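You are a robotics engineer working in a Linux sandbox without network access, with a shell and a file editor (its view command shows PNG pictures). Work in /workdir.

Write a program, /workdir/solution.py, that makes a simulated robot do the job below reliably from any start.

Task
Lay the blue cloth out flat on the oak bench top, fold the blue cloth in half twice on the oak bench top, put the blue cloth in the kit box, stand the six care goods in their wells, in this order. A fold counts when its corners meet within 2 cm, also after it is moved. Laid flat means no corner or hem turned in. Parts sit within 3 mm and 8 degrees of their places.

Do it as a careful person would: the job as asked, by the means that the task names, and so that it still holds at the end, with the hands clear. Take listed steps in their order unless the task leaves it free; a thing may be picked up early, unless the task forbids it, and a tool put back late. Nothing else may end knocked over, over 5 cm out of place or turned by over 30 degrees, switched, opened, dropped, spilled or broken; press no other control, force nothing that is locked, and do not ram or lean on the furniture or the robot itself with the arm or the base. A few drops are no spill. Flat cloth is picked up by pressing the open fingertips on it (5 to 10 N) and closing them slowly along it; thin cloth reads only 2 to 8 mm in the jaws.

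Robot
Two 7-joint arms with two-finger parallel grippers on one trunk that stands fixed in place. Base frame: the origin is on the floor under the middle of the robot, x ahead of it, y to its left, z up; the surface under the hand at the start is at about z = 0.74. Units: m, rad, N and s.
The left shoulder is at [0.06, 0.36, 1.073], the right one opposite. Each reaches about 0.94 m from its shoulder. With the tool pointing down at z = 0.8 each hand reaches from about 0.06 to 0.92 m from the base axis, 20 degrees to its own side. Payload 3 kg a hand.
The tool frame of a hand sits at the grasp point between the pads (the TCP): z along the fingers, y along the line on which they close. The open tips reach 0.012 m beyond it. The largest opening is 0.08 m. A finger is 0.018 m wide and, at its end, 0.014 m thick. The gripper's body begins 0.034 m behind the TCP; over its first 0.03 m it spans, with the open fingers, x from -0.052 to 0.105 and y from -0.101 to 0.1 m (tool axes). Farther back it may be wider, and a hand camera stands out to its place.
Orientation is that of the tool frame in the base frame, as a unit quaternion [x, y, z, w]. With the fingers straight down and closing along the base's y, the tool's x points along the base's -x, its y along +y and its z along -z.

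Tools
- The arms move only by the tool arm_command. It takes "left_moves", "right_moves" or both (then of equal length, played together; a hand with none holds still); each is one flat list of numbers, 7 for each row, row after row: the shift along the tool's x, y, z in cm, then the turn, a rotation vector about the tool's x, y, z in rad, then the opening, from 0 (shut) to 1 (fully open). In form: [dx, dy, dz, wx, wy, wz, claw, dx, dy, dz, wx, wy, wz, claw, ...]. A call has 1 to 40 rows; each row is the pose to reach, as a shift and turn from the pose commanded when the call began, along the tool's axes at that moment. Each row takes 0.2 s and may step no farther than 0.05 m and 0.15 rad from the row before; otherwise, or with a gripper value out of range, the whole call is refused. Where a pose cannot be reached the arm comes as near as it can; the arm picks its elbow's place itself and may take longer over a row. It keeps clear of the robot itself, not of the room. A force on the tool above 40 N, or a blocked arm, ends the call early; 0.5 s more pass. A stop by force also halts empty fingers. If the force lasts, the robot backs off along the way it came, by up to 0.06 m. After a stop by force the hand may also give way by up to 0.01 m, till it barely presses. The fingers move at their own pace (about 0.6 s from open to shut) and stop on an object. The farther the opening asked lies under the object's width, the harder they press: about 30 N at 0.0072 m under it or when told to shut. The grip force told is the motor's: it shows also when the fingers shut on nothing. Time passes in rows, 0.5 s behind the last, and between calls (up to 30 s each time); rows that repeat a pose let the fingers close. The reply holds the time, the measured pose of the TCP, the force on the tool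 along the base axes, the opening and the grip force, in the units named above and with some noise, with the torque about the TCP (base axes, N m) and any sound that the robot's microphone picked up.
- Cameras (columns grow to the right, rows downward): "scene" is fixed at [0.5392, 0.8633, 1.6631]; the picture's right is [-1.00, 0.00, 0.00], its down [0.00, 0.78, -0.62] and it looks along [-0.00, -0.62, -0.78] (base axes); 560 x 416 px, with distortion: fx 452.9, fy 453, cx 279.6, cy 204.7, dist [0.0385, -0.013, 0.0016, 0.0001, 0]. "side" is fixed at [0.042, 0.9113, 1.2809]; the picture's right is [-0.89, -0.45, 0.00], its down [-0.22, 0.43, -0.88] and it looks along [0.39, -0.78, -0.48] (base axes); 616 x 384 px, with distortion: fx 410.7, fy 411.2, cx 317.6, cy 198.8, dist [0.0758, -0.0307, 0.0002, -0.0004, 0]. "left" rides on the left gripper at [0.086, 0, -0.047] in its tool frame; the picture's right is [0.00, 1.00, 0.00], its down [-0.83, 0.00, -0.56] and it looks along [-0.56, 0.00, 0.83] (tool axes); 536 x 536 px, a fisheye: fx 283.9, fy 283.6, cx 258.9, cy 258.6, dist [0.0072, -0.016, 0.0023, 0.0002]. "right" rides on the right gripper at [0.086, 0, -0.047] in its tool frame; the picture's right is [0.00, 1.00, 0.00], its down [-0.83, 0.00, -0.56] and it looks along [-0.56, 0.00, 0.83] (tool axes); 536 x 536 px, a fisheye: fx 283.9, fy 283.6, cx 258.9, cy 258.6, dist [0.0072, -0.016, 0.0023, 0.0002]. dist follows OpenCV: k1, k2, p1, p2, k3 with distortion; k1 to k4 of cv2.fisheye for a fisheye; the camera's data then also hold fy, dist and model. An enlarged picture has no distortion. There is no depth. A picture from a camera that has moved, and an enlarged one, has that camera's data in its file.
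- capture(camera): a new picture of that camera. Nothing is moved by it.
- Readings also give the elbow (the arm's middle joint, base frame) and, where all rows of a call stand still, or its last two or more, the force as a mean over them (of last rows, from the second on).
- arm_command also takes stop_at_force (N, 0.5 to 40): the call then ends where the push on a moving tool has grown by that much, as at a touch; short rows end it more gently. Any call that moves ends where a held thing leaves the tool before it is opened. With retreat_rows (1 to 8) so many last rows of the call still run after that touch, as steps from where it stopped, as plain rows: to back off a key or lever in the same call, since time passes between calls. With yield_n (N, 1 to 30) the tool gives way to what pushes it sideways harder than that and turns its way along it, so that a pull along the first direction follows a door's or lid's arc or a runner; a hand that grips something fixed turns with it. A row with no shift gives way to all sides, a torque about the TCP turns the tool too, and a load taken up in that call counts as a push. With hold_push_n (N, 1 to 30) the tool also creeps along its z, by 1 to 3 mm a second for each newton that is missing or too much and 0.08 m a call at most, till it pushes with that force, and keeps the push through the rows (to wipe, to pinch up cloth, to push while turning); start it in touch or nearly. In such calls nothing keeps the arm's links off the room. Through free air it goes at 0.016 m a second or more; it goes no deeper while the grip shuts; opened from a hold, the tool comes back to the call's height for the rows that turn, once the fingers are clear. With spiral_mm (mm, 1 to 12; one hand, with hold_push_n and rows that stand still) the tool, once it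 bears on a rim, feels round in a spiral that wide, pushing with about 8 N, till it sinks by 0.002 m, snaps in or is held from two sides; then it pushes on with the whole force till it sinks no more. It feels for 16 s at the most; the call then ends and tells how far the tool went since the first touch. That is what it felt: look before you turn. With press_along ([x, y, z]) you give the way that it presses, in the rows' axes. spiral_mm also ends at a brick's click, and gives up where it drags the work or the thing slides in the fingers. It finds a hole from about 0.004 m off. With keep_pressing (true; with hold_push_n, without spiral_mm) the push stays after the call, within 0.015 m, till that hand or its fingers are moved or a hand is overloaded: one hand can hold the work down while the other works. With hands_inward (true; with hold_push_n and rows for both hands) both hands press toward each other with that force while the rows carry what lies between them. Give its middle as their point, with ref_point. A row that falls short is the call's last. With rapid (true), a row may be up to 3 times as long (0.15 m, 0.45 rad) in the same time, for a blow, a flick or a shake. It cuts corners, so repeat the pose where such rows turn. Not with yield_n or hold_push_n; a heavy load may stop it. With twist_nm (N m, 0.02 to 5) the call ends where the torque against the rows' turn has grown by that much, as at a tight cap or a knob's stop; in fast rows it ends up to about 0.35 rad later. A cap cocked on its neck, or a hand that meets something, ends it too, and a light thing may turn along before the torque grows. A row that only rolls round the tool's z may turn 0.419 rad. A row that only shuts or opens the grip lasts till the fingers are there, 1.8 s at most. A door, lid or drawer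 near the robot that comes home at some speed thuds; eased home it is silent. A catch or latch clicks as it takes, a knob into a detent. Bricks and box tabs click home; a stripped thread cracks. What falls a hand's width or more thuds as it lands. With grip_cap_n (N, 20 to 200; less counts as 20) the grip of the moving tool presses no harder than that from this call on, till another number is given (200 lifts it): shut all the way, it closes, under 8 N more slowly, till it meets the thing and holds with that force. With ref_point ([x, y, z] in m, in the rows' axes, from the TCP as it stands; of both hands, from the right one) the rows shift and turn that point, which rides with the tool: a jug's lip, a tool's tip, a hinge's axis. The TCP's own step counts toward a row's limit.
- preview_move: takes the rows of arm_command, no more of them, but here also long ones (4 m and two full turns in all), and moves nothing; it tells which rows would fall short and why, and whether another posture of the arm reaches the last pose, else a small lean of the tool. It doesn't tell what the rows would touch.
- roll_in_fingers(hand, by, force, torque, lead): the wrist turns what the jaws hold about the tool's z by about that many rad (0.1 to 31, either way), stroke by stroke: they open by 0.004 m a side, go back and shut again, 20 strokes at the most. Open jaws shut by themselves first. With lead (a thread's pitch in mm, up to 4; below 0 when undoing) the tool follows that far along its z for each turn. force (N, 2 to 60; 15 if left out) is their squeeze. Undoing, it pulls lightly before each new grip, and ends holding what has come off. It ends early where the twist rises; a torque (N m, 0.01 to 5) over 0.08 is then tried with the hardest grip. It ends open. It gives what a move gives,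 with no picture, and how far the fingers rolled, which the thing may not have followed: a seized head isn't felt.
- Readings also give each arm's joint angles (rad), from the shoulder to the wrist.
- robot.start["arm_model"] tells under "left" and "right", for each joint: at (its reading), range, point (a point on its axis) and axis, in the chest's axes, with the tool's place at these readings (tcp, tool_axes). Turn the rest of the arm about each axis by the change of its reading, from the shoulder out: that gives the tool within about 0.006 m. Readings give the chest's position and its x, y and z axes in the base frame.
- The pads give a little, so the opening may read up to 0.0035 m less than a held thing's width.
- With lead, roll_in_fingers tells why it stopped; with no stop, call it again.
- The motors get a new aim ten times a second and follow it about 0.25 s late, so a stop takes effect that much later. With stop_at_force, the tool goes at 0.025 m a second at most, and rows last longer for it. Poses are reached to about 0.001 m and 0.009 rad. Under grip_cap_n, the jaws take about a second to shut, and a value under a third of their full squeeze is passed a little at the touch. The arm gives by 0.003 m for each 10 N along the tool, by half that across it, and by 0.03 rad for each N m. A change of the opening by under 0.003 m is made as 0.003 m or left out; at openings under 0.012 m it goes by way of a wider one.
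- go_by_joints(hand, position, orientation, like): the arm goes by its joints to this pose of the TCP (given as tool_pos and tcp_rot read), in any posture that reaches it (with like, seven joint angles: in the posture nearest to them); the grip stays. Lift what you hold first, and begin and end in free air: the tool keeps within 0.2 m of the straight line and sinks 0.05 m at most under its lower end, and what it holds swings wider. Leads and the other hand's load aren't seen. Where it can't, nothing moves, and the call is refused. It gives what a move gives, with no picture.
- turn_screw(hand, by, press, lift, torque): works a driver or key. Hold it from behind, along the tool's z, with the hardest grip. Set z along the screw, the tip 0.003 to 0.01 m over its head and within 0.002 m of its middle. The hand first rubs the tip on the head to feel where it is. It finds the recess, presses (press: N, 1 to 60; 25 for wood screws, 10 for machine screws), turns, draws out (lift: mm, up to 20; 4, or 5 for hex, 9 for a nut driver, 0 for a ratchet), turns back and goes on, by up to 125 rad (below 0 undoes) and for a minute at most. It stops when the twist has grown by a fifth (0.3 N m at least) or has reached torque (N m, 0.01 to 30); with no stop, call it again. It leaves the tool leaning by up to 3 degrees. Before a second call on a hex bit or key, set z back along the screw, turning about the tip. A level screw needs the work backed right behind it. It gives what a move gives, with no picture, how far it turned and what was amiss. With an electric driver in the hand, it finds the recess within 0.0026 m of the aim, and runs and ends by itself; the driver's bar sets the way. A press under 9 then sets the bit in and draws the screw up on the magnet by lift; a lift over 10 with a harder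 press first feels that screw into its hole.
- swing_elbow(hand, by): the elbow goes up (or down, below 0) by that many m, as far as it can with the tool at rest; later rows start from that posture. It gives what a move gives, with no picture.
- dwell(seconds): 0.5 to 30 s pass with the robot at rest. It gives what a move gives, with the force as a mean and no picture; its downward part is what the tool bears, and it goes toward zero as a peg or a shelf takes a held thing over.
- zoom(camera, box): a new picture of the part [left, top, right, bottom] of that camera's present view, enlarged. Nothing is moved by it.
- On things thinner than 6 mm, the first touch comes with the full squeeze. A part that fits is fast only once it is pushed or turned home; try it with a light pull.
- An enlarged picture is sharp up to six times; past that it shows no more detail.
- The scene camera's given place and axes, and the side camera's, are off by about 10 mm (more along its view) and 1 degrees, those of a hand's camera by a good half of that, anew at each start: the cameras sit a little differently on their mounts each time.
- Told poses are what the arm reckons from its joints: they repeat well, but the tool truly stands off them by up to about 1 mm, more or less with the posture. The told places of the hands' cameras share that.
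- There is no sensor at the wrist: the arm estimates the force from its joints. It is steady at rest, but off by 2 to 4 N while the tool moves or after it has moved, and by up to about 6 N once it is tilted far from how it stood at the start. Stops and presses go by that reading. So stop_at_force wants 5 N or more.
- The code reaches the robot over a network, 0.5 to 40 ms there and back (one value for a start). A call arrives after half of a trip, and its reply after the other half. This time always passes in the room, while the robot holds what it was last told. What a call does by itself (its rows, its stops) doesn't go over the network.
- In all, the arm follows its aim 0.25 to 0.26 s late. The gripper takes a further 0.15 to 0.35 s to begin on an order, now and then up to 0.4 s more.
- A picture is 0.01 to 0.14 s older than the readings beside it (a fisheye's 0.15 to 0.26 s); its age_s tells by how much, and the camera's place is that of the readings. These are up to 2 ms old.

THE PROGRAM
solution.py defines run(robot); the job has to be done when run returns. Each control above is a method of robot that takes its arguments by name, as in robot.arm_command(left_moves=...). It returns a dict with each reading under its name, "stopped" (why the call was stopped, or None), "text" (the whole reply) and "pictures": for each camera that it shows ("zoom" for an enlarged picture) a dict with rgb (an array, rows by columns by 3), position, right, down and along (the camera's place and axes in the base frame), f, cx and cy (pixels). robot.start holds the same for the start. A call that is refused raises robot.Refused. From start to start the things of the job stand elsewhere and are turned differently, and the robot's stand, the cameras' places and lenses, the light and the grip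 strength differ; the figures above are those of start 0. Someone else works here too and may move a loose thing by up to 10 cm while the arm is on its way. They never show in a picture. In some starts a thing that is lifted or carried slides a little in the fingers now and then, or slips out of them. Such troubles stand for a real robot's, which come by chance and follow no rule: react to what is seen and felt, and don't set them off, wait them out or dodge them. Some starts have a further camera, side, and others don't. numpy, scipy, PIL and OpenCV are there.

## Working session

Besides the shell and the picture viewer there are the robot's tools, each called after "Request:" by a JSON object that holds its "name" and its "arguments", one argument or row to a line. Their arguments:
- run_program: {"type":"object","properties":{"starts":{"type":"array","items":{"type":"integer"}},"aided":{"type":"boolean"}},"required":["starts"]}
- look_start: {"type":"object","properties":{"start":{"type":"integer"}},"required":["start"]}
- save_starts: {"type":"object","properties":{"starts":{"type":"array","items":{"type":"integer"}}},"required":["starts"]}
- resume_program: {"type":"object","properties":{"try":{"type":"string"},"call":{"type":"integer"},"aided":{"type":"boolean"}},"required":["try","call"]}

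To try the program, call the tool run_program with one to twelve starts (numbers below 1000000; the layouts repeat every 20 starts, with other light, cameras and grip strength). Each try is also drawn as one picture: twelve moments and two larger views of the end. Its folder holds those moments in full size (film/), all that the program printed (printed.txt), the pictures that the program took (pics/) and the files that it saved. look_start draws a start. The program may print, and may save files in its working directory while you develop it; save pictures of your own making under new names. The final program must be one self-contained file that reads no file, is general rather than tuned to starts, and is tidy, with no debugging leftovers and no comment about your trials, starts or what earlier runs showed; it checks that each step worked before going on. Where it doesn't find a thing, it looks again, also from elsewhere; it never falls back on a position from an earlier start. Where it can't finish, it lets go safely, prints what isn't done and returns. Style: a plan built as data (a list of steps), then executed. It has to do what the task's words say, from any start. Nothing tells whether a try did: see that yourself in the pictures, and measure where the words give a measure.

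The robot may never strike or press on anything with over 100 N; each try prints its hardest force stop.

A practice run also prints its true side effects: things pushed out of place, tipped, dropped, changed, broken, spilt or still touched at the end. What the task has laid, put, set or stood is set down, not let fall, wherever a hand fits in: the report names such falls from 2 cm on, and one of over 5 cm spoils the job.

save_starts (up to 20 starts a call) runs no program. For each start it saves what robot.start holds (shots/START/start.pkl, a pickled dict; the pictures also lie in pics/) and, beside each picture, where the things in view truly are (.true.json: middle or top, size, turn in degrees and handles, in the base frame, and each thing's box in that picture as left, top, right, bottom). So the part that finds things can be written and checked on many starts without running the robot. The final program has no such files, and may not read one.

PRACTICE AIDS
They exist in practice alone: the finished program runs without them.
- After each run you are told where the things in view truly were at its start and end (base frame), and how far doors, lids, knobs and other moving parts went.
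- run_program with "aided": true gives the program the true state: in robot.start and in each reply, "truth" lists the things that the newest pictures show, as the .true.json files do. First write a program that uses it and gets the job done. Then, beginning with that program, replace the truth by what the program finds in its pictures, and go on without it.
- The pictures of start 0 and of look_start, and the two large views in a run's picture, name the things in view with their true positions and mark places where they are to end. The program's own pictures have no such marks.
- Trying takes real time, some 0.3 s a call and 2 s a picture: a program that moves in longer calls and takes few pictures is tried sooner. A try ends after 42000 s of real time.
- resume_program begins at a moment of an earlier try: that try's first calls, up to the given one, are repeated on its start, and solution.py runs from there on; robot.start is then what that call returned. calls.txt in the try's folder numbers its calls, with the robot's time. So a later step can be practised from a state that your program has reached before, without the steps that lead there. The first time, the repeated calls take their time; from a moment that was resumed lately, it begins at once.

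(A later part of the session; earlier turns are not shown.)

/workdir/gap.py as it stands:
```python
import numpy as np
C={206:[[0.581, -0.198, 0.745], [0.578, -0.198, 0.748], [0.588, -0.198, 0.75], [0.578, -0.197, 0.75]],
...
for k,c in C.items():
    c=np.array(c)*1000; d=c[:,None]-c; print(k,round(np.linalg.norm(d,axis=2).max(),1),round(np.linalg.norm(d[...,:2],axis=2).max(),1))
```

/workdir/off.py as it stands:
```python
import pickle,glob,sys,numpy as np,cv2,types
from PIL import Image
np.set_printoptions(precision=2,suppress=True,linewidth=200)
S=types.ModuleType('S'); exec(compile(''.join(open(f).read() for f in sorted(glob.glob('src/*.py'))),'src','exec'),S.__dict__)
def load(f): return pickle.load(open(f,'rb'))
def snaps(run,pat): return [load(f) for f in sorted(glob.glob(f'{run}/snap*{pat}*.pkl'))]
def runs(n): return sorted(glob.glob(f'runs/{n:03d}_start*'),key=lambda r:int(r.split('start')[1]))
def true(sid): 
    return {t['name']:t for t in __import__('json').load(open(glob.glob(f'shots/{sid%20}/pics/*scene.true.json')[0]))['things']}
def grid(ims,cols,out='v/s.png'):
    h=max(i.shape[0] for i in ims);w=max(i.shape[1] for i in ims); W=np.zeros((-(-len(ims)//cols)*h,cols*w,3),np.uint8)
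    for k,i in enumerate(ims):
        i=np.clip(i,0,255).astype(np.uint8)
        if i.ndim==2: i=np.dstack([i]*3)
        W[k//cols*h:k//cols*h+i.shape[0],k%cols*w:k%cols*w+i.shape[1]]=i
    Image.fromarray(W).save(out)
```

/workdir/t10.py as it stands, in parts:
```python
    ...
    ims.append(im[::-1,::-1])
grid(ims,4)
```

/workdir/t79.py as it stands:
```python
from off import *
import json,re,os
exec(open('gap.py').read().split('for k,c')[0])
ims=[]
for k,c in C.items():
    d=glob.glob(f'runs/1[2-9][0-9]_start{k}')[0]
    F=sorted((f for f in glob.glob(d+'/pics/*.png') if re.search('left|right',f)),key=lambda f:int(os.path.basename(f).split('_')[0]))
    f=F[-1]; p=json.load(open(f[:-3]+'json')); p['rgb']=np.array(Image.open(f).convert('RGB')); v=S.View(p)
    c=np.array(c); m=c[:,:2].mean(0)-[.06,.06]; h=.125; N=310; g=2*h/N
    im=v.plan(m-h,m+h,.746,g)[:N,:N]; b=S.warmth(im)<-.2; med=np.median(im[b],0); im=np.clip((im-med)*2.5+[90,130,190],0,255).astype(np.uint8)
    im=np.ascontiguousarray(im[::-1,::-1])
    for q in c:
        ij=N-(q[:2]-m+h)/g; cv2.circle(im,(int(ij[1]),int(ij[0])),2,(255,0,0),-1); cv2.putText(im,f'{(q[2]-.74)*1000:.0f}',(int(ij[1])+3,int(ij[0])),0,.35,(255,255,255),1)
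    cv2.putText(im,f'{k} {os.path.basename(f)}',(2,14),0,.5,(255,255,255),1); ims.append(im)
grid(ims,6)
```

Request:
{"name": "run_program", "arguments": {
  "starts": [206,207,208,209,210,211,214,215,216,217,218,219]
}}

```text
start 206: the program ran to its end; ended at 771 s after 433 calls; force stops 0; side effects: none; picture: runs/134_start206/film.png
truly, at the start (base frame, m): blue cloth middle [0.456, 0.239, 0.761], its own corners [[0.374, 0.268, 0.753], [0.447, 0.235, 0.741], [0.422, 0.182, 0.741], [0.501, 0.337, 0.741]], 24% lying open; oak bench top top [0.59, -0.09, 0.74], turned -90.0 degrees; kit box top [0.5, -0.268, 0.744], turned -90.0 degrees; teal wash bottle middle [0.408, -0.503, 0.775], turned -80.0 degrees; yellow wax stick middle [0.364, -0.231, 0.768], turned 68.0 degrees; pink polish jar middle [0.374, -0.119, 0.761], turned 7.0 degrees; red dusting brush middle [0.303, -0.413, 0.768], turned -24.0 degrees; green silk reel middle [0.36, -0.288, 0.763], turned 93.0 degrees; purple pearl vial middle [0.29, -0.493, 0.765], turned -11.0 degrees; navy kit box middle [0.5, -0.32, 0.753], turned -90.0 degrees; purple seed bead jar middle [0.875, 0.23, 0.782], turned -81.0 degrees; green seed bead jar middle [0.885, 0.32, 0.782], turned -90.0 degrees; orange seed bead jar middle [0.87, 0.41, 0.782], turned -99.0 degrees
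truly, at the end (base frame, m): blue cloth middle [0.514, -0.264, 0.749], its own corners [[0.581, -0.198, 0.745], [0.578, -0.198, 0.748], [0.588, -0.198, 0.75], [0.578, -0.197, 0.75]], 25% lying open; oak bench top top [0.59, -0.09, 0.74], turned -90.0 degrees; kit box top [0.514, -0.272, 0.744], turned -94.0 degrees; teal wash bottle middle [0.569, -0.397, 0.779], turned -25.0 degrees; yellow wax stick middle [0.511, -0.393, 0.772], turned 46.0 degrees; pink polish jar middle [0.447, -0.388, 0.765], turned -34.0 degrees; red dusting brush middle [0.565, -0.449, 0.772], turned 116.0 degrees; green silk reel middle [0.507, -0.445, 0.767], turned 136.0 degrees; purple pearl vial middle [0.443, -0.44, 0.769], turned 49.0 degrees; navy kit box middle [0.51, -0.324, 0.753], turned -94.0 degrees; orange seed bead jar middle [0.87, 0.41, 0.782], turned -99.0 degrees
could not get the pink polish jar out of the cloth's way: stopped on the way: stopped in row 5 (right hand): the held thing left the tool; the commanded pose is now the measured one
could not stand the yellow wax stick in its well: stopped on the way: stopped in row 5 (right hand): the held thing left the tool; the commanded pose is now the measured one
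could not stand the teal wash bottle in its well: stopped on the way: stopped in row 6 (right hand): the held thing left the tool; the commanded pose is now the measured one
could not stand the teal wash bottle in its well: stopped on the way: stopped in row 5 (right hand): the held thing left the tool; the commanded pose is now the measured one
could not stand the teal wash bottle in its well: stopped on the way: stopped in row 4 (right hand): the held thing left the tool; the commanded pose is now the measured one
the job is done

start 207: the program ran to its end; ended at 1153 s after 578 calls; force stops 0; side effects: none; picture: runs/134_start207/film.png
truly, at the start (base frame, m): blue cloth middle [0.534, 0.314, 0.757], its own corners [[0.43, 0.328, 0.745], [0.517, 0.303, 0.741], [0.589, 0.198, 0.742], [0.58, 0.395, 0.741]], 30% lying open; oak bench top top [0.59, -0.09, 0.74], turned -90.0 degrees; kit box top [0.5, -0.268, 0.744], turned -90.0 degrees; teal wash bottle middle [0.292, -0.108, 0.775], turned 39.0 degrees; yellow wax stick middle [0.282, -0.403, 0.768], turned 43.0 degrees; pink polish jar middle [0.32, -0.32, 0.761], turned 63.0 degrees; red dusting brush middle [0.402, -0.496, 0.768], turned 13.0 degrees; green silk reel middle [0.301, -0.252, 0.763], turned 32.0 degrees; purple pearl vial middle [0.361, -0.07, 0.765], turned -60.0 degrees; navy kit box middle [0.5, -0.32, 0.753], turned -90.0 degrees; purple seed bead jar middle [0.875, 0.23, 0.782], turned -81.0 degrees; green seed bead jar middle [0.885, 0.32, 0.782], turned -90.0 degrees; orange seed bead jar middle [0.87, 0.41, 0.782], turned -99.0 degrees
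truly, at the end (base frame, m): blue cloth middle [0.512, -0.265, 0.749], its own corners [[0.58, -0.201, 0.747], [0.582, -0.195, 0.745], [0.578, -0.194, 0.758], [0.581, -0.202, 0.745]], 25% lying open; oak bench top top [0.59, -0.09, 0.74], turned -90.0 degrees; kit box top [0.508, -0.276, 0.744], turned -93.0 degrees; teal wash bottle middle [0.566, -0.4, 0.779], turned 13.0 degrees; yellow wax stick middle [0.508, -0.397, 0.772], turned 49.0 degrees; pink polish jar middle [0.445, -0.394, 0.765], turned 46.0 degrees; red dusting brush middle [0.563, -0.452, 0.772], turned -51.0 degrees; green silk reel middle [0.506, -0.449, 0.767], turned 53.0 degrees; purple pearl vial middle [0.442, -0.446, 0.769], turned -58.0 degrees; navy kit box middle [0.506, -0.328, 0.753], turned -93.0 degrees; orange seed bead jar middle [0.87, 0.41, 0.782], turned -99.0 degrees
could not smooth the folded cloth: a corner of the top ply is turned over
while spreading the cloth: the cloth is not in the fingers
the job is done

start 208: the program ran to its end; ended at 732 s after 460 calls; force stops 0; side effects: none; picture: runs/134_start208/film.png
truly, at the start (base frame, m): blue cloth middle [0.451, 0.435, 0.758], its own corners [[0.351, 0.44, 0.751], [0.434, 0.422, 0.741], [0.473, 0.364, 0.755], [0.446, 0.542, 0.741]], 29% lying open; oak bench top top [0.54, 0.06, 0.74], turned -90.0 degrees; kit box top [0.45, -0.118, 0.744], turned -90.0 degrees; teal wash bottle middle [0.269, 0.069, 0.775], turned 47.0 degrees; yellow wax stick middle [0.306, -0.005, 0.768], turned -146.0 degrees; pink polish jar middle [0.29, -0.191, 0.761], turned 88.0 degrees; red dusting brush middle [0.396, -0.369, 0.768], turned 3.0 degrees; green silk reel middle [0.315, -0.313,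 0.763], turned 177.0 degrees; purple pearl vial middle [0.255, -0.276, 0.765], turned 146.0 degrees; navy kit box middle [0.45, -0.17, 0.753], turned -90.0 degrees
truly, at the end (base frame, m): blue cloth middle [0.457, -0.119, 0.748], its own corners [[0.53, -0.051, 0.748], [0.523, -0.053, 0.747], [0.524, -0.052, 0.746], [0.528, -0.054, 0.751]], 25% lying open; oak bench top top [0.54, 0.06, 0.74], turned -90.0 degrees; kit box top [0.45, -0.116, 0.744], turned -91.0 degrees; teal wash bottle middle [0.512, -0.236, 0.779], turned 9.0 degrees; yellow wax stick middle [0.455, -0.237, 0.772], turned 130.0 degrees; pink polish jar middle [0.391, -0.235, 0.765], turned 48.0 degrees; red dusting brush middle [0.512, -0.288, 0.772], turned 13.0 degrees; green silk reel middle [0.23, -0.336, 0.763], turned -179.0 degrees; purple pearl vial middle [0.39, -0.287, 0.769], turned 158.0 degrees; navy kit box middle [0.449, -0.168, 0.753], turned -91.0 degrees; orange seed bead jar middle [0.82, 0.56, 0.782], turned -99.0 degrees; green seed bead jar middle [0.835, 0.47, 0.782], turned -90.0 degrees; purple seed bead jar middle [0.825, 0.38, 0.782], turned -81.0 degrees
could not stand the green silk reel in its well: the green silk reel was not where it had been seen
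could not stand the green silk reel in its well: no pose reaches the green silk reel
could not stand the green silk reel in its well: no pose reaches the green silk reel
could not stand the green silk reel in its well: no pose reaches the green silk reel
could not stand the green silk reel in its well: no pose reaches the green silk reel
could not have every good in its well: not every good stands in its well
could not stand the green silk reel in its well: no pose reaches the green silk reel
could not stand the green silk reel in its well: no pose reaches the green silk reel
could not stand the green silk reel in its well: no pose reaches the green silk reel
could not stand the green silk reel in its well: no pose reaches the green silk reel
could not stand the green silk reel in its well: no pose reaches the green silk reel
could not have every good in its well: not every good stands in its well
could not stand the green silk reel in its well: no pose reaches the green silk reel
could not stand the green silk reel in its well: no pose reaches the green silk reel
could not stand the green silk reel in its well: no pose reaches the green silk reel
could not stand the green silk reel in its well: no pose reaches the green silk reel
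could not stand the green silk reel in its well: no pose reaches the green silk reel
could not have every good in its well: not every good stands in its well
could not stand the green silk reel in its well: no pose reaches the green silk reel
could not stand the green silk reel in its well: no pose reaches the green silk reel
could not stand the green silk reel in its well: no pose reaches the green silk reel
could not stand the green silk reel in its well: no pose reaches the green silk reel
could not stand the green silk reel in its well: no pose reaches the green silk reel
could not have every good in its well: not every good stands in its well
not done: stand the green silk reel in its well; have every good in its well

start 209: the program ran to its end; ended at 1411 s after 633 calls; force stops 1, the hardest at 40 N; side effects: none; picture: runs/134_start209/film.png
truly, at the start (base frame, m): blue cloth middle [0.584, 0.232, 0.756], its own corners [[0.508, 0.314, 0.753], [0.561, 0.233, 0.741], [0.592, 0.089, 0.741], [0.651, 0.296, 0.741]], 31% lying open; oak bench top top [0.64, -0.09, 0.74], turned -90.0 degrees; kit box top [0.55, -0.268, 0.744], turned -90.0 degrees; teal wash bottle middle [0.352, -0.225, 0.775], turned 7.0 degrees; yellow wax stick middle [0.411, -0.225, 0.768], turned 156.0 degrees; pink polish jar middle [0.434, -0.123, 0.761], turned 100.0 degrees; red dusting brush middle [0.387, -0.48, 0.768], turned -18.0 degrees; green silk reel middle [0.317, -0.292, 0.763], turned 80.0 degrees; purple pearl vial middle [0.385, -0.341, 0.765], turned 173.0 degrees; navy kit box middle [0.55, -0.32, 0.753], turned -90.0 degrees; purple seed bead jar middle [0.925, 0.23, 0.782], turned -81.0 degrees; green seed bead jar middle [0.935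, 0.32, 0.782], turned -90.0 degrees
truly, at the end (base frame, m): blue cloth middle [0.548, -0.266, 0.75], its own corners [[0.617, -0.196, 0.745], [0.614, -0.201, 0.758], [0.619, -0.203, 0.757], [0.613, -0.207, 0.761]], 24% lying open; oak bench top top [0.64, -0.09, 0.74], turned -90.0 degrees; kit box top [0.556, -0.268, 0.744], turned -92.0 degrees; teal wash bottle middle [0.616, -0.39, 0.779], turned 1.0 degrees; yellow wax stick middle [0.559, -0.388, 0.772], turned 143.0 degrees; pink polish jar middle [0.495, -0.386, 0.765], turned 48.0 degrees; red dusting brush middle [0.615, -0.441, 0.772], turned -12.0 degrees; green silk reel middle [0.557, -0.44, 0.767], turned 77.0 degrees; purple pearl vial middle [0.493, -0.439, 0.769], turned -166.0 degrees; navy kit box middle [0.554, -0.32, 0.753], turned -92.0 degrees
while spreading the cloth: the cloth is not in the fingers
while spreading the cloth: the cloth is not in the fingers
the job is done

start 210: the program ran to its end; ended at 645 s after 366 calls; force stops 1, the hardest at 40 N; side effects: none; picture: runs/134_start210/film.png
truly, at the start (base frame, m): blue cloth middle [0.641, 0.133, 0.757], its own corners [[0.541, 0.146, 0.747], [0.625, 0.119, 0.741], [0.672, 0.08, 0.757], [0.672, 0.227, 0.741]], 29% lying open; oak bench top top [0.74, -0.14, 0.74], turned -90.0 degrees; kit box top [0.65, -0.318, 0.744], turned -90.0 degrees; teal wash bottle middle [0.438, -0.357, 0.775], turned -147.0 degrees; yellow wax stick middle [0.558, -0.622, 0.768], turned -147.0 degrees; pink polish jar middle [0.459, -0.272, 0.761], turned 156.0 degrees; red dusting brush middle [0.603, -0.543, 0.768], turned -23.0 degrees; green silk reel middle [0.499, -0.127, 0.763], turned 114.0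 degrees; purple pearl vial middle [0.517, -0.513, 0.765], turned -130.0 degrees; navy kit box middle [0.65, -0.37, 0.753], turned -90.0 degrees
truly, at the end (base frame, m): blue cloth middle [0.649, -0.315, 0.748], its own corners [[0.696, -0.234, 0.758], [0.7, -0.23, 0.75], [0.695, -0.231, 0.745], [0.696, -0.233, 0.745]], 25% lying open; oak bench top top [0.74, -0.14, 0.74], turned -90.0 degrees; kit box top [0.655, -0.322, 0.744], turned -90.0 degrees; teal wash bottle middle [0.718, -0.443, 0.779], turned -178.0 degrees; yellow wax stick middle [0.66, -0.443, 0.772], turned -127.0 degrees; pink polish jar middle [0.596, -0.442, 0.765], turned 112.0 degrees; red dusting brush middle [0.717, -0.494, 0.772], turned 12.0 degrees; green silk reel middle [0.66, -0.494, 0.767], turned 17.0 degrees; purple pearl vial middle [0.594, -0.494, 0.769], turned -127.0 degrees; navy kit box middle [0.654, -0.374, 0.753], turned -90.0 degrees
could not get the green silk reel out of the cloth's way: the green silk reel was not where it had been seen
could not get the green silk reel out of the cloth's way: stopped on the way: stopped in row 4 (right hand): the held thing left the tool; the commanded pose is now the measured one
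the job is done

start 211: the program ran to its end; ended at 1041 s after 632 calls; force stops 2, the hardest at 40 N; side effects: none; picture: runs/134_start211/film.png
truly, at the start (base frame, m): blue cloth middle [0.533, 0.17, 0.757], its own corners [[0.439, 0.212, 0.746], [0.51, 0.169, 0.742], [0.549, 0.03, 0.742], [0.609, 0.223, 0.741]], 31% lying open; oak bench top top [0.64, -0.14, 0.74], turned -90.0 degrees; kit box top [0.55, -0.318, 0.744], turned -90.0 degrees; teal wash bottle middle [0.34, -0.265, 0.775], turned -128.0 degrees; yellow wax stick middle [0.327, -0.552, 0.768], turned -123.0 degrees; pink polish jar middle [0.409, -0.449, 0.761], turned 142.0 degrees; red dusting brush middle [0.374, -0.387, 0.768], turned -31.0 degrees; green silk reel middle [0.375, -0.648, 0.763], turned -165.0 degrees; purple pearl vial middle [0.455, -0.073, 0.765], turned -166.0 degrees; navy kit box middle [0.55, -0.37, 0.753], turned -90.0 degrees
truly, at the end (base frame, m): blue cloth middle [0.558, -0.322, 0.749], its own corners [[0.628, -0.255, 0.747], [0.619, -0.251, 0.745], [0.618, -0.252, 0.746], [0.629, -0.252, 0.745]], 26% lying open; oak bench top top [0.64, -0.14, 0.74], turned -90.0 degrees; kit box top [0.55, -0.317, 0.744], turned -90.0 degrees; teal wash bottle middle [0.614, -0.436, 0.779], turned -144.0 degrees; yellow wax stick middle [0.557, -0.437, 0.772], turned -96.0 degrees; pink polish jar middle [0.493, -0.437, 0.765], turned 147.0 degrees; red dusting brush middle [0.614, -0.489, 0.772], turned -17.0 degrees; green silk reel middle [0.557, -0.489, 0.767], turned 177.0 degrees; purple pearl vial middle [0.778, -0.133, 0.765], turned 124.0 degrees; navy kit box middle [0.55, -0.369, 0.753], turned -90.0 degrees
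 the purple pearl vial is not in the fingers
could not stand the purple pearl vial in its well: the purple pearl vial was not where it had been seen
could not stand the purple pearl vial in its well: the purple pearl vial was not where it had been seen
could not stand the purple pearl vial in its well: the purple pearl vial is not in the fingers
could not have every good in its well: not every good stands in its well
could not stand the purple pearl vial in its well: the purple pearl vial is not in the fingers
could not stand the purple pearl vial in its well: stopped on the way: stopped in row 8 (right hand): the force on the tool passed its limit at 40 N (the readings are from after the stop); the commanded pose is now the measured one
could not stand the purple pearl vial in its well: the purple pearl vial was not where it had been seen
could not stand the purple pearl vial in its well: the purple pearl vial is not in the fingers
could not stand the purple pearl vial in its well: the purple pearl vial is not in the fingers
could not have every good in its well: not every good stands in its well
could not stand the purple pearl vial in its well: the purple pearl vial was not where it had been seen
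could not stand the purple pearl vial in its well: the purple pearl vial was not where it had been seen
could not stand the purple pearl vial in its well: the purple pearl vial is not in the fingers
could not stand the purple pearl vial in its well: the purple pearl vial was not where it had been seen
could not stand the purple pearl vial in its well: the purple pearl vial was not where it had been seen
could not have every good in its well: not every good stands in its well
could not stand the purple pearl vial in its well: the purple pearl vial was not where it had been seen
could not stand the purple pearl vial in its well: the purple pearl vial was not where it had been seen
could not stand the purple pearl vial in its well: stopped on the way: stopped in row 10 (right hand): the force on the tool passed its limit at 40 N (the readings are from after the stop); the commanded pose is now the measured one
could not stand the purple pearl vial in its well: the purple pearl vial was not where it had been seen
could not stand the purple pearl vial in its well: the purple pearl vial was not where it had been seen
could not have every good in its well: not every good stands in its well
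not done: stand the purple pearl vial in its well; have every good in its well

start 214: the program ran to its end; ended at 603 s after 326 calls; force stops 0; side effects: none; picture: runs/134_start214/film.png
truly, at the start (base frame, m): blue cloth middle [0.588, 0.299, 0.759], its own corners [[0.49, 0.338, 0.746], [0.573, 0.29, 0.741], [0.641, 0.175, 0.773], [0.635, 0.4, 0.741]], 31% lying open; oak bench top top [0.69, -0.09, 0.74], turned -90.0 degrees; kit box top [0.6, -0.268, 0.744], turned -90.0 degrees; teal wash bottle middle [0.427, -0.377, 0.775], turned -166.0 degrees; yellow wax stick middle [0.442, -0.305, 0.768], turned 26.0 degrees; pink polish jar middle [0.447, -0.185, 0.761], turned -3.0 degrees; red dusting brush middle [0.449, -0.51, 0.768], turned 3.0 degrees; green silk reel middle [0.375, -0.416, 0.763], turned 30.0 degrees; purple pearl vial middle [0.505, -0.043, 0.765], turned 12.0 degrees; navy kit box middle [0.6, -0.32, 0.753], turned -90.0 degrees; purple seed bead jar middle [0.975, 0.23, 0.782], turned -81.0 degrees; green seed bead jar middle [0.985, 0.32, 0.782], turned -90.0 degrees; orange seed bead jar middle [0.97, 0.41, 0.782], turned -99.0 degrees
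truly, at the end (base frame, m): blue cloth middle [0.604, -0.276, 0.748], its own corners [[0.678, -0.208, 0.748], [0.673, -0.211, 0.747], [0.673, -0.214, 0.745], [0.677, -0.215, 0.752]], 25% lying open; oak bench top top [0.69, -0.09, 0.74], turned -90.0 degrees; kit box top [0.596, -0.28, 0.744], turned -93.0 degrees; teal wash bottle middle [0.654, -0.404, 0.779], turned -145.0 degrees; yellow wax stick middle [0.597, -0.401, 0.772], turned -8.0 degrees; pink polish jar middle [0.533, -0.397, 0.765], turned -38.0 degrees; red dusting brush middle [0.651, -0.455, 0.772], turned 15.0 degrees; green silk reel middle [0.595, -0.452, 0.767], turned -169.0 degrees; purple pearl vial middle [0.53, -0.449, 0.769], turned -32.0 degrees; navy kit box middle [0.593, -0.332, 0.753], turned -93.0 degrees
could not stand the pink polish jar in its well: the pink polish jar was not where it had been seen
the job is done

start 215: the program ran to its end; ended at 769 s after 402 calls; force stops 0; side effects: none; picture: runs/134_start215/film.png
truly, at the start (base frame, m): blue cloth middle [0.677, 0.316, 0.76], its own corners [[0.601, 0.383, 0.754], [0.661, 0.314, 0.742], [0.638, 0.249, 0.754], [0.753, 0.364, 0.741]], 25% lying open; oak bench top top [0.79, -0.04, 0.74], turned -90.0 degrees; kit box top [0.7, -0.218, 0.744], turned -90.0 degrees; teal wash bottle middle [0.629, -0.538, 0.775], turned 134.0 degrees; yellow wax stick middle [0.567, -0.274, 0.768], turned 173.0 degrees; pink polish jar middle [0.503, -0.189, 0.761], turned -16.0 degrees; red dusting brush middle [0.473, -0.366, 0.768], turned 14.0 degrees; green silk reel middle [0.614, -0.08, 0.763], turned 30.0 degrees; purple pearl vial middle [0.569, -0.452, 0.765], turned 172.0 degrees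; navy kit box middle [0.7, -0.27, 0.753], turned -90.0 degrees
truly, at the end (base frame, m): blue cloth middle [0.699, -0.208, 0.749], its own corners [[0.761, -0.138, 0.752], [0.767, -0.136, 0.755], [0.761, -0.139, 0.746], [0.76, -0.139, 0.745]], 26% lying open; oak bench top top [0.79, -0.04, 0.74], turned -90.0 degrees; kit box top [0.7, -0.215, 0.744], turned -90.0 degrees; teal wash bottle middle [0.764, -0.335, 0.779], turned -139.0 degrees; yellow wax stick middle [0.706, -0.334, 0.772], turned 166.0 degrees; pink polish jar middle [0.642, -0.335, 0.765], turned -35.0 degrees; red dusting brush middle [0.764, -0.388, 0.772], turned 12.0 degrees; green silk reel middle [0.706, -0.386, 0.767], turned 44.0 degrees; purple pearl vial middle [0.642, -0.387, 0.769], turned 179.0 degrees; navy kit box middle [0.7, -0.267, 0.753], turned -90.0 degrees
the job is done

start 216: the program ran to its end; ended at 2195 s after 1059 calls; force stops 0; side effects: none; picture: runs/134_start216/film.png
truly, at the start (base frame, m): blue cloth middle [0.58, 0.122, 0.759], its own corners [[0.49, 0.161, 0.746], [0.555, 0.113, 0.741], [0.558, 0.06, 0.741], [0.643, 0.226, 0.742]], 28% lying open; oak bench top top [0.64, -0.19, 0.74], turned -90.0 degrees; kit box top [0.55, -0.368, 0.744], turned -90.0 degrees; teal wash bottle middle [0.397, -0.269, 0.775], turned -92.0 degrees; yellow wax stick middle [0.33, -0.369, 0.768], turned 71.0 degrees; pink polish jar middle [0.39, -0.493, 0.761], turned 126.0 degrees; red dusting brush middle [0.488, -0.602, 0.768], turned -29.0 degrees; green silk reel middle [0.382, -0.63, 0.763], turned -2.0 degrees; purple pearl vial middle [0.423, -0.76, 0.765], turned -21.0 degrees; navy kit box middle [0.55, -0.42, 0.753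], turned -90.0 degrees
truly, at the end (base frame, m): blue cloth middle [0.555, -0.374, 0.75], its own corners [[0.627, -0.306, 0.745], [0.622, -0.308, 0.746], [0.625, -0.306, 0.745], [0.621, -0.309, 0.752]], 24% lying open; oak bench top top [0.64, -0.19, 0.74], turned -90.0 degrees; kit box top [0.55, -0.371, 0.744], turned -91.0 degrees; teal wash bottle middle [0.612, -0.493, 0.779], turned -144.0 degrees; yellow wax stick middle [0.554, -0.492, 0.772], turned -163.0 degrees; pink polish jar middle [0.49, -0.491, 0.765], turned 131.0 degrees; red dusting brush middle [0.611, -0.544, 0.772], turned 39.0 degrees; green silk reel middle [0.553, -0.543, 0.767], turned -40.0 degrees; purple pearl vial middle [0.49, -0.542, 0.769], turned 72.0 degrees; navy kit box middle [0.549, -0.423, 0.753], turned -91.0 degrees
could not smooth the folded cloth: a corner of the top ply is turned over
while spreading the cloth: the cloth is not in the fingers
could not smooth the folded cloth: a corner of the top ply is turned over
could not stand the yellow wax stick in its well: stopped on the way: stopped in row 5 (right hand): the held thing left the tool; the commanded pose is now the measured one
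the job is done

start 217: the program ran to its end; ended at 1035 s after 502 calls; force stops 0; side effects: none; picture: runs/134_start217/film.png
truly, at the start (base frame, m): blue cloth middle [0.541, 0.432, 0.757], its own corners [[0.441, 0.451, 0.766], [0.514, 0.42, 0.742], [0.547, 0.33, 0.755], [0.595, 0.526, 0.741]], 27% lying open; oak bench top top [0.64, 0.06, 0.74], turned -90.0 degrees; kit box top [0.55, -0.118, 0.744], turned -90.0 degrees; teal wash bottle middle [0.382, -0.184, 0.775], turned -36.0 degrees; yellow wax stick middle [0.518, -0.381, 0.768], turned 64.0 degrees; pink polish jar middle [0.429, 0.098, 0.761], turned 82.0 degrees; red dusting brush middle [0.475, -0.379, 0.768], turned -8.0 degrees; green silk reel middle [0.386, -0.44, 0.763], turned -28.0 degrees; purple pearl vial middle [0.439, -0.375, 0.765], turned 109.0 degrees; navy kit box middle [0.55, -0.17, 0.753], turned -90.0 degrees
truly, at the end (base frame, m): blue cloth middle [0.551, -0.11, 0.748], its own corners [[0.614, -0.045, 0.746], [0.618, -0.034, 0.747], [0.614, -0.036, 0.752], [0.615, -0.042, 0.745]], 26% lying open; oak bench top top [0.64, 0.06, 0.74], turned -90.0 degrees; kit box top [0.556, -0.119, 0.744], turned -94.0 degrees; teal wash bottle middle [0.611, -0.243, 0.779], turned -41.0 degrees; yellow wax stick middle [0.553, -0.24, 0.772], turned 80.0 degrees; pink polish jar middle [0.49, -0.235, 0.765], turned 34.0 degrees; red dusting brush middle [0.606, -0.296, 0.772], turned 2.0 degrees; green silk reel middle [0.549, -0.292, 0.767], turned 94.0 degrees; purple pearl vial middle [0.485, -0.286, 0.769], turned 120.0 degrees; navy kit box middle [0.552, -0.171, 0.753], turned -94.0 degrees; orange seed bead jar middle [0.92, 0.56,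 0.782], turned -99.0 degrees
could not smooth the folded cloth: a corner of the top ply is turned over
the job is done

start 218: the program ran to its end; ended at 648 s after 337 calls; force stops 0; side effects: none; picture: runs/134_start218/film.png
truly, at the start (base frame, m): blue cloth middle [0.644, 0.336, 0.758], its own corners [[0.549, 0.361, 0.762], [0.623, 0.332, 0.741], [0.618, 0.275, 0.755], [0.681, 0.448, 0.741]], 29% lying open; oak bench top top [0.69, 0.01, 0.74], turned -90.0 degrees; kit box top [0.6, -0.168, 0.744], turned -90.0 degrees; teal wash bottle middle [0.533, -0.497, 0.775], turned 136.0 degrees; yellow wax stick middle [0.396, -0.26, 0.768], turned -74.0 degrees; pink polish jar middle [0.565, -0.009, 0.761], turned -105.0 degrees; red dusting brush middle [0.407, -0.408, 0.768], turned -8.0 degrees; green silk reel middle [0.446, -0.416, 0.763], turned 88.0 degrees; purple pearl vial middle [0.474, -0.211, 0.765], turned 117.0 degrees; navy kit box middle [0.6, -0.22, 0.753], turned -90.0 degrees
truly, at the end (base frame, m): blue cloth middle [0.602, -0.154, 0.749], its own corners [[0.671, -0.087, 0.745], [0.666, -0.088, 0.75], [0.672, -0.084, 0.752], [0.667, -0.085, 0.754]], 26% lying open; oak bench top top [0.69, 0.01, 0.74], turned -90.0 degrees; kit box top [0.611, -0.168, 0.744], turned -93.0 degrees; teal wash bottle middle [0.668, -0.292, 0.779], turned -145.0 degrees; yellow wax stick middle [0.61, -0.288, 0.772], turned -86.0 degrees; pink polish jar middle [0.546, -0.285, 0.765], turned -135.0 degrees; red dusting brush middle [0.665, -0.343, 0.772], turned -1.0 degrees; green silk reel middle [0.607, -0.341, 0.767], turned 166.0 degrees; purple pearl vial middle [0.543, -0.336, 0.769], turned 98.0 degrees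; navy kit box middle [0.608, -0.22, 0.753], turned -93.0 degrees
the job is done

start 219: the program ran to its end; ended at 583 s after 337 calls; force stops 0; side effects: none; picture: runs/134_start219/film.png
truly, at the start (base frame, m): blue cloth middle [0.611, 0.202, 0.758], its own corners [[0.538, 0.257, 0.745], [0.604, 0.197, 0.741], [0.569, 0.162, 0.75], [0.68, 0.276, 0.741]], 25% lying open; oak bench top top [0.64, -0.09, 0.74], turned -90.0 degrees; kit box top [0.55, -0.268, 0.744], turned -90.0 degrees; teal wash bottle middle [0.343, -0.332, 0.775], turned 171.0 degrees; yellow wax stick middle [0.415, -0.397, 0.768], turned -124.0 degrees; pink polish jar middle [0.356, -0.255, 0.761], turned 15.0 degrees; red dusting brush middle [0.393, -0.468, 0.768], turned 23.0 degrees; green silk reel middle [0.34, -0.553, 0.763], turned 96.0 degrees; purple pearl vial middle [0.439, -0.517, 0.765], turned -50.0 degrees; navy kit box middle [0.55, -0.32, 0.753], turned -90.0 degrees; purple seed bead jar middle [0.925, 0.23, 0.782], turned -81.0 degrees; green seed bead jar middle [0.935, 0.32, 0.782], turned -90.0 degrees
truly, at the end (base frame, m): blue cloth middle [0.546, -0.263, 0.748], its own corners [[0.597, -0.186, 0.746], [0.604, -0.181, 0.745], [0.601, -0.184, 0.748], [0.6, -0.185, 0.745]], 25% lying open; oak bench top top [0.64, -0.09, 0.74], turned -90.0 degrees; kit box top [0.55, -0.269, 0.744], turned -90.0 degrees; teal wash bottle middle [0.614, -0.39, 0.779], turned 174.0 degrees; yellow wax stick middle [0.556, -0.389, 0.772], turned -121.0 degrees; pink polish jar middle [0.492, -0.39, 0.765], turned -21.0 degrees; red dusting brush middle [0.614, -0.442, 0.772], turned 33.0 degrees; green silk reel middle [0.557, -0.442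, 0.767], turned -106.0 degrees; purple pearl vial middle [0.491, -0.441, 0.769], turned -38.0 degrees; navy kit box middle [0.55, -0.321, 0.753], turned -90.0 degrees
could not stand the green silk reel in its well: stopped on the way: stopped in row 8 (right hand): the held thing left the tool; the commanded pose is now the measured one
the job is done
```

```bash
cd /workdir; python3 - <<'E'
s=open('gap.py').read()
new='''206:[[0.581, -0.198, 0.745], [0.578, -0.198, 0.748], [0.588, -0.198, 0.75], [0.578, -0.197, 0.75]],
207:[[0.58, -0.201, 0.747], [0.582, -0.195, 0.745], [0.578, -0.194, 0.758], [0.581, -0.202, 0.745]],
208:[[0.53, -0.051, 0.748], [0.523, -0.053, 0.747], [0.524, -0.052, 0.746], [0.528, -0.054, 0.751]],
209:[[0.617, -0.196, 0.745], [0.614, -0.201, 0.758], [0.619, -0.203, 0.757], [0.613, -0.207, 0.761]],
210:[[0.696, -0.234, 0.758], [0.7, -0.23, 0.75], [0.695, -0.231, 0.745], [0.696, -0.233, 0.745]],
211:[[0.628, -0.255, 0.747], [0.619, -0.251, 0.745], [0.618, -0.252, 0.746], [0.629, -0.252, 0.745]],
214:[[0.678, -0.208, 0.748], [0.673, -0.211, 0.747], [0.673, -0.214, 0.745], [0.677, -0.215, 0.752]],
215:[[0.761, -0.138, 0.752], [0.767, -0.136, 0.755], [0.761, -0.139, 0.746], [0.76, -0.139, 0.745]],
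216:[[0.627, -0.306, 0.745], [0.622, -0.308, 0.746], [0.625, -0.306, 0.745], [0.621, -0.309, 0.752]],
217:[[0.614, -0.045, 0.746], [0.618, -0.034, 0.747], [0.614, -0.036, 0.752], [0.615, -0.042, 0.745]],
218:[[0.671, -0.087, 0.745], [0.666, -0.088, 0.75], [0.672, -0.084, 0.752], [0.667, -0.085, 0.754]],
219:[[0.597, -0.186, 0.746], [0.604, -0.181, 0.745], [0.601, -0.184, 0.748], [0.6, -0.185, 0.745]]}
'''
open('gap124.py','w').write(s)
open('gap.py','w').write('import numpy as np\nC={'+new+s[s.index('for k,c'):])
E
python3 gap.py; sed -i "s#runs/12\[4-9\]_start#runs/1[2-9][0-9]_start#; s#+\[.06,-.06\]; h=.12; N=440#-[.06,.06]; h=.125; N=310#; s#grid(ims,4)#grid(ims,6)#" t79.py; python3 t79.py; head -12 runs/134_start211/printed.txt | cut -c1-200
```

```text
206 10.2 10.0
207 15.6 8.5
208 7.3 7.3
209 19.8 11.7
210 13.4 5.7
211 11.0 11.0
214 8.4 7.8
215 12.6 7.6
216 9.7 6.7
217 11.7 11.7
218 10.0 7.2
219 8.7 8.6
could not get the purple pearl vial out of the cloth's way: stopped on the way: stopped in row 5 (right hand): the held thing left the tool; the commanded pose is now the measured one
could not stand the purple pearl vial in its well: stopped on the way: stopped in row 19 (right hand): the held thing left the tool; the commanded pose is now the measured one
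could not stand the purple pearl vial in its well: the purple pearl vial is not in the fingers
could not stand the purple pearl vial in its well: the purple pearl vial was not where it had been seen
could not stand the purple pearl vial in its well: the purple pearl vial was not where it had been seen
could not stand the purple pearl vial in its well: the purple pearl vial is not in the fingers
could not have every good in its well: not every good stands in its well
could not stand the purple pearl vial in its well: the purple pearl vial is not in the fingers
could not stand the purple pearl vial in its well: stopped on the way: stopped in row 8 (right hand): the force on the tool passed its limit at 40 N (the readings are from after the stop); the command
could not stand the purple pearl vial in its well: the purple pearl vial was not where it had been seen
could not stand the purple pearl vial in its well: the purple pearl vial is not in the fingers
could not stand the purple pearl vial in its well: the purple pearl vial is not in the fingers
```

View /workdir/v/s.png

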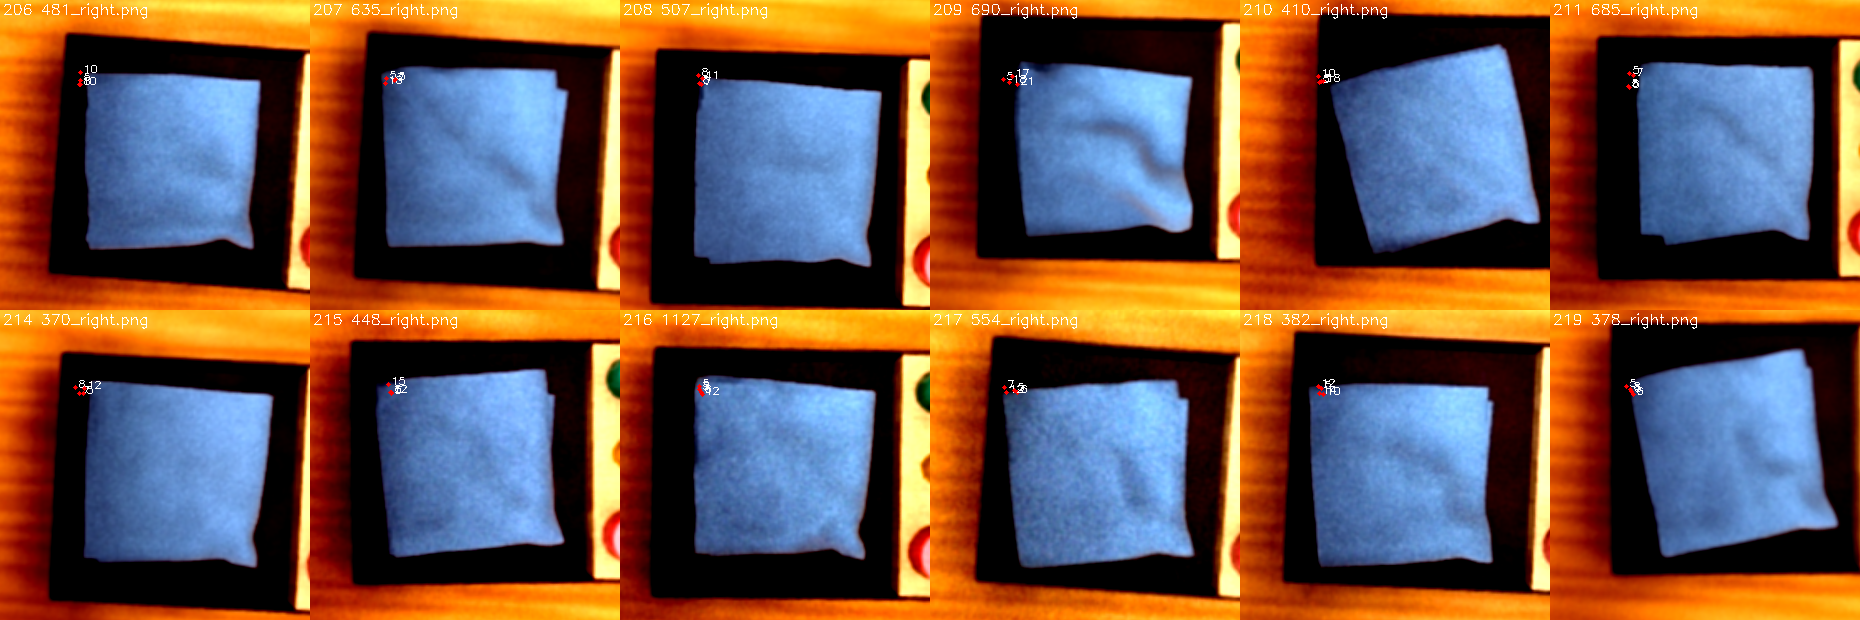

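```bash
cd /workdir; cat src/c_find.py
```

```text
# ---------------------------------------------------------------- finding the wells and the goods

INSERT_Z = 0.7635
WELL_FLOOR_Z = 0.744
WELL_PLAY = 0.0015              # a well is this much wider than its good

# colours: ranges of hue (degrees) and saturation; band and cap: profiles (height, radius) of the part that has
# those colours and of what is above it; mark: a height near the top, and how hue, saturation and value count
# towards telling that end from the other
Good = namedtuple("Good", "name width height colours band cap mark")
PALE, DEEP, DARK = (0, -1, 0), (0, 1, 0), (0, 0, -1)
GOODS = [
    Good("pink polish jar", 0.038, 0.042, ((325, 370, 0.22, 0.62),),
         ((0.002, 0.019), (0.0425, 0.019)), (), (0.036, DEEP)),
    Good("green silk reel", 0.025, 0.046, ((95, 147, 0.28, 1),),
         ((0.004, 0.0116), (0.045, 0.0116)), ((0.045, 0.013), (0.046, 0.013)), (0.046, PALE)),
    Good("purple pearl vial", 0.016, 0.050, ((262, 325, 0.25, 1), (245, 262, 0.33, 1)),
         ((0.001, 0.0072), (0.044, 0.0072)), ((0.044, 0.0083), (0.050, 0.0083)), (0.047, PALE)),
    Good("yellow wax stick", 0.020, 0.056, ((38, 58, 0.64, 1), (47, 66, 0.5, 1)),
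         ((0.002, 0.0093), (0.048, 0.0093)), ((0.048, 0.0105), (0.056, 0.0105)), (0.053, PALE)),
    Good("red dusting brush", 0.014, 0.057, ((-6, 20, 0.58, 1), (-20, -6, 0.64, 1)),
         ((0.002, 0.0057), (0.038, 0.0057)), ((0.038, 0.007), (0.057, 0.007)), (0.051, DARK)),
    Good("teal wash bottle", 0.031, 0.070, ((149, 200, 0.28, 1),),
         ((0.003, 0.0147), (0.049, 0.0147), (0.058, 0.0095)), ((0.058, 0.0095), (0.070, 0.0095)), (0.065, PALE)),
]
UP = np.array([0.0, 0.0, 1.0])
# foot: middle of a good's foot; axis: from there towards its top; fit: how well that agrees with the pictures
Placement = namedtuple("Placement", "foot axis fit", defaults=(UP, 0.0))


def find_wells(view, low, high, grain=0.0004):
    """The empty wells in a part of the bench, narrowest first, as rows of x, y and width."""
    plan = view.plan(low, high, INSERT_Z, grain)
    grey = plan.mean(-1)
    size = int(0.044 / grain) | 1
    rim = cv2.blur(cv2.morphologyEx(grey, cv2.MORPH_CLOSE, np.ones((size, size))), (15, 15))
    dark = (grey < 0.8 * rim).astype(np.uint8)
    _, labels, stats, centres = cv2.connectedComponentsWithStats(dark)
    wells = []
    for (_, _, w, h, area), centre in zip(stats[1:], centres[1:]):
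        width = 2 * grain * np.sqrt(area / np.pi)
        if 0.011 < width < 0.048 and 0.62 < area / max(w, h) ** 2 < 0.86:
            xy = low + grain * centre[::-1]
            xy, width, cream = fit_well(view, xy, width)
            if cream:
                wells.append([*xy, width])
    return np.array(sorted(wells, key=lambda well: well[2])).reshape(-1, 3)


def fit_well(view, xy, width):
    """Fits a circle to where a well's dark meets the cream insert."""
    spokes = unit(np.linspace(0, 2 * np.pi, 48, endpoint=False)).T
    radii = width / 2 + np.arange(-0.003, 0.004, 0.0001)
    fan = view.sample(view.colour, at_height(xy + spokes[:, None] * radii[:, None], INSERT_Z))
    rise = cv2.Sobel(cv2.blur(fan.mean(-1), (7, 1)), -1, 1, 0)
    rim = xy + spokes * radii[np.argmax(rise, axis=1), None]
    fit = least_squares(lambda c: norm(rim - c[:2]) - c[2], [*xy, width / 2], loss="cauchy", f_scale=0.0003).x
    around = fan[:, -1]
    cream = (np.abs(warmth(around) - 0.095) < 0.105) & (around[:, 1] > 0.865 * around[:, 0]) & (around[:, 1] > 70)
    round_ = np.median(np.abs(norm(rim - fit[:2]) - fit[2])) < 0.0008
    return fit[:2], 2 * fit[2], round_ and cream.mean() > 0.75


def refine_mount(views, sightings, mount):
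    """Improves a camera's mount until the six wells fall on the same places in all its views."""
    pixels = [view.pixels(at_height(wells[:, :2], INSERT_Z)) for view, wells in zip(views, sightings)]

    def places(trial):
        for view in views:
            view.remount(trial)
        return np.array([view.places(uv, INSERT_Z) for view, uv in zip(views, pixels)])

    def misses(trial):
        found = places(trial)
        height = np.mean([view.origin[2] for view in views]) - INSERT_Z
        return np.r_[(found - found.mean(0)).ravel() / (0.001 * height), (trial - mount) / 0.003]

    better = least_squares(misses, mount, loss="soft_l1", x_scale=0.003).x
    return better, places(better).mean(0)


def hue_mask(view, good):
    hue, saturation, value = np.moveaxis(view.hsv, -1, 0)
    mask = (value > 25) & np.any([((hue - low) % 360 < high - low) & (saturation > least) & (saturation <= most)
                                  for low, high, least, most in good.colours], axis=0)
    return cv2.morphologyEx(mask.astype(np.uint8), cv2.MORPH_CLOSE, np.ones((3, 3)))


def sightings_of(view, good):
    """Patches of a good's hue and about its size: the pixel at the middle of each, and how well it fits."""
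    _, _, stats, centres = cv2.connectedComponentsWithStats(hue_mask(view, good))
    found, side = [], 2 * good.band[0][1] * good.band[-1][0]
    for area, pixel in zip(stats[1:, cv2.CC_STAT_AREA], centres[1:]):
        ray = view.rays(pixel)
        if area >= 10 and ray[2] < -0.3:
            shown = area * ((BENCH_Z + 0.02 - view.origin[2]) / ray[2] / view.focal[0]) ** 2
            if 0.2 * side * max(norm(ray[:2]), 0.3) < shown < 2.0 * side:
                found.append((pixel, min(shown / side, 1.0)))
    return found


def find_good(views, good, edges):
    """Where most views see this good on the right hand's part of the bench, or None."""
    votes = np.array([[*view.places(pixel, BENCH_Z + good.band[-1][0] / 2), fit]
                      for view in views for pixel, fit in sightings_of(view, good)]).reshape(-1, 3)
    votes = votes[(votes[:, :2] > edges[[0, 2]]).all(1) & (votes[:, :2] < edges[[1, 3]]).all(1)]
    votes = votes[norm(votes[:, :2] - SHOULDER["right"][:2]) < 0.9]
    if not len(votes):
        return None
    weights = votes[:, 2] * (norm(votes[:, None, :2] - votes[:, :2]) < 0.02)
    return np.average(votes[:, :2], axis=0, weights=weights[np.argmax(weights.sum(1))])


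class Silhouette:
    """The patch of a good's hue near a place in one view, to compare with the good as it would look there."""

    RING = unit(np.linspace(0, 2 * np.pi, 20, endpoint=False)).T

    def __init__(self, view, good, near):
        self.view, self.good = view, good
        half = int(0.075 * view.focal[0] / max(norm(near - view.origin), 0.12))
        self.corner = np.int32(view.pixels(near)) - half
        onto = np.c_[np.eye(2), -self.corner]
        self.mask = cv2.warpAffine(hue_mask(view, good) * 255, onto, (2 * half, 2 * half))

    def draw(self, canvas, profile, foot, axis, shade):
        across = np.linalg.svd(axis[None])[2][1:]
        points = np.vstack([foot + height * axis + radius * self.RING @ across for height, radius in profile])
        hull = cv2.convexHull(np.int32((self.view.pixels(points) - self.corner) * 16))
        cv2.fillConvexPoly(canvas, hull, shade, cv2.LINE_AA, 4)

    def overlap(self, foot, axis):
        """How many pixels the patch and the drawn good share, and how many they cover together."""
        good, canvas = self.good, np.zeros_like(self.mask)
        sunk = INSERT_Z - WELL_FLOOR_Z if foot[2] == WELL_FLOOR_Z else 0.0
        self.draw(canvas, [(max(height, sunk), radius) for height, radius in good.band], foot, axis, 255)
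        if good.cap and (self.view.origin - foot) @ axis > good.cap[0][0]:
            self.draw(canvas, good.cap, foot, axis, 0)
        return np.array([cv2.sumElems(join(canvas, self.mask))[0] for join in (cv2.min, cv2.max)]) / 255


def agreement(silhouettes, foot, axis):
    shared, covered = sum(silhouette.overlap(foot, axis) for silhouette in silhouettes)
    return shared / max(covered, 1.0)


def fit_placement(silhouettes, placed, start, steps):
    """The placement that agrees best with the silhouettes; placed(x) gives a foot and an axis."""
    simplex = np.vstack([start, start + np.diag(steps)])
    best = minimize(lambda x: -agreement(silhouettes, *placed(x)), start, method="Nelder-Mead",
                    options=dict(initial_simplex=simplex, xatol=0.05 * max(steps), fatol=0.001, maxfev=250))
    return Placement(*placed(best.x), -best.fun)


def stands(placement):
    return placement.axis[2] > 0.9


def middle_of_good(good, placement):
    return placement.foot + good.height / 2 * placement.axis


def fit_level(silhouettes, guess):
    """The placement, shifted on its floor."""
    return fit_placement(silhouettes, lambda x: (at_height(x, guess.foot[2]), guess.axis), guess.foot[:2], [0.005] * 2)


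def fit_lying(silhouettes, middle, *angles):
    """From a guess at the middle of the band, at the heading of the axis and, if it may lean, at its slope."""
    half = silhouettes[0].good.band[-1][0] / 2

    def placed(x):
        way, slope = np.r_[x[3:] / half, 0.0][:2]
        axis = at_height(unit(way) * np.cos(slope), np.sin(slope))
        return x[:3] - half * axis, axis

    start = np.r_[middle, np.multiply(angles, half)]
    return fit_placement(silhouettes, placed, start, [0.005] * len(start))


def best_of(placements):
    return max(placements, key=lambda placement: placement.fit)


def top_end_first(view, good, lying):
    """The placement of a lying good, turned end for end if its mark shows at the other end."""
    other = Placement(lying.foot + (good.band[0][0] + good.band[-1][0]) * lying.axis, -lying.axis, lying.fit)
    height, weights = good.mark
    patch = 0.001 * np.array(list(product(range(-2, 3), range(-2, 3), [0])))

    def marked(placement):
        return np.median(view.sample(view.hsv, (placement.foot + height * placement.axis + patch)[None]) @ weights)

    return max(lying, other, key=marked)


def locate(views, good, xy, floors, may_lean):
    """How a good stands on one of these floors near xy, or else how it lies or leans; the last view is from above."""
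    middle = at_height(xy, np.mean(floors) + good.width / 2)
    silhouettes = [Silhouette(view, good, middle) for view in views]
    standing = best_of(fit_level(silhouettes, Placement(at_height(xy, z))) for z in floors)
    if standing.fit > 0.85:
        return standing
    ways = np.arange(6) * np.pi / 3
    lying = best_of(fit_lying(silhouettes, middle, way) for way in ways)
    if may_lean:
        leaning = best_of(fit_lying(silhouettes, middle + 0.01 * UP, way, 0.6) for way in ways)
        if leaning.fit > max(lying.fit, standing.fit) + 0.08:
            lying = leaning
    if standing.fit > lying.fit - 0.05:
        return standing
    return lying if stands(lying) else top_end_first(views[-1], good, lying)


def fit_slide(view, good, foot):
    """Where a held good is whose foot ought to be there, if it can only have slid along its axis."""
    silhouettes = [Silhouette(view, good, foot + good.height / 2 * UP)]
    tried = [foot + slide * UP for slide in np.arange(-0.03, 0.008, 0.001)]
    return best_of(Placement(f, UP, agreement(silhouettes, f, UP)) for f in tried)
```

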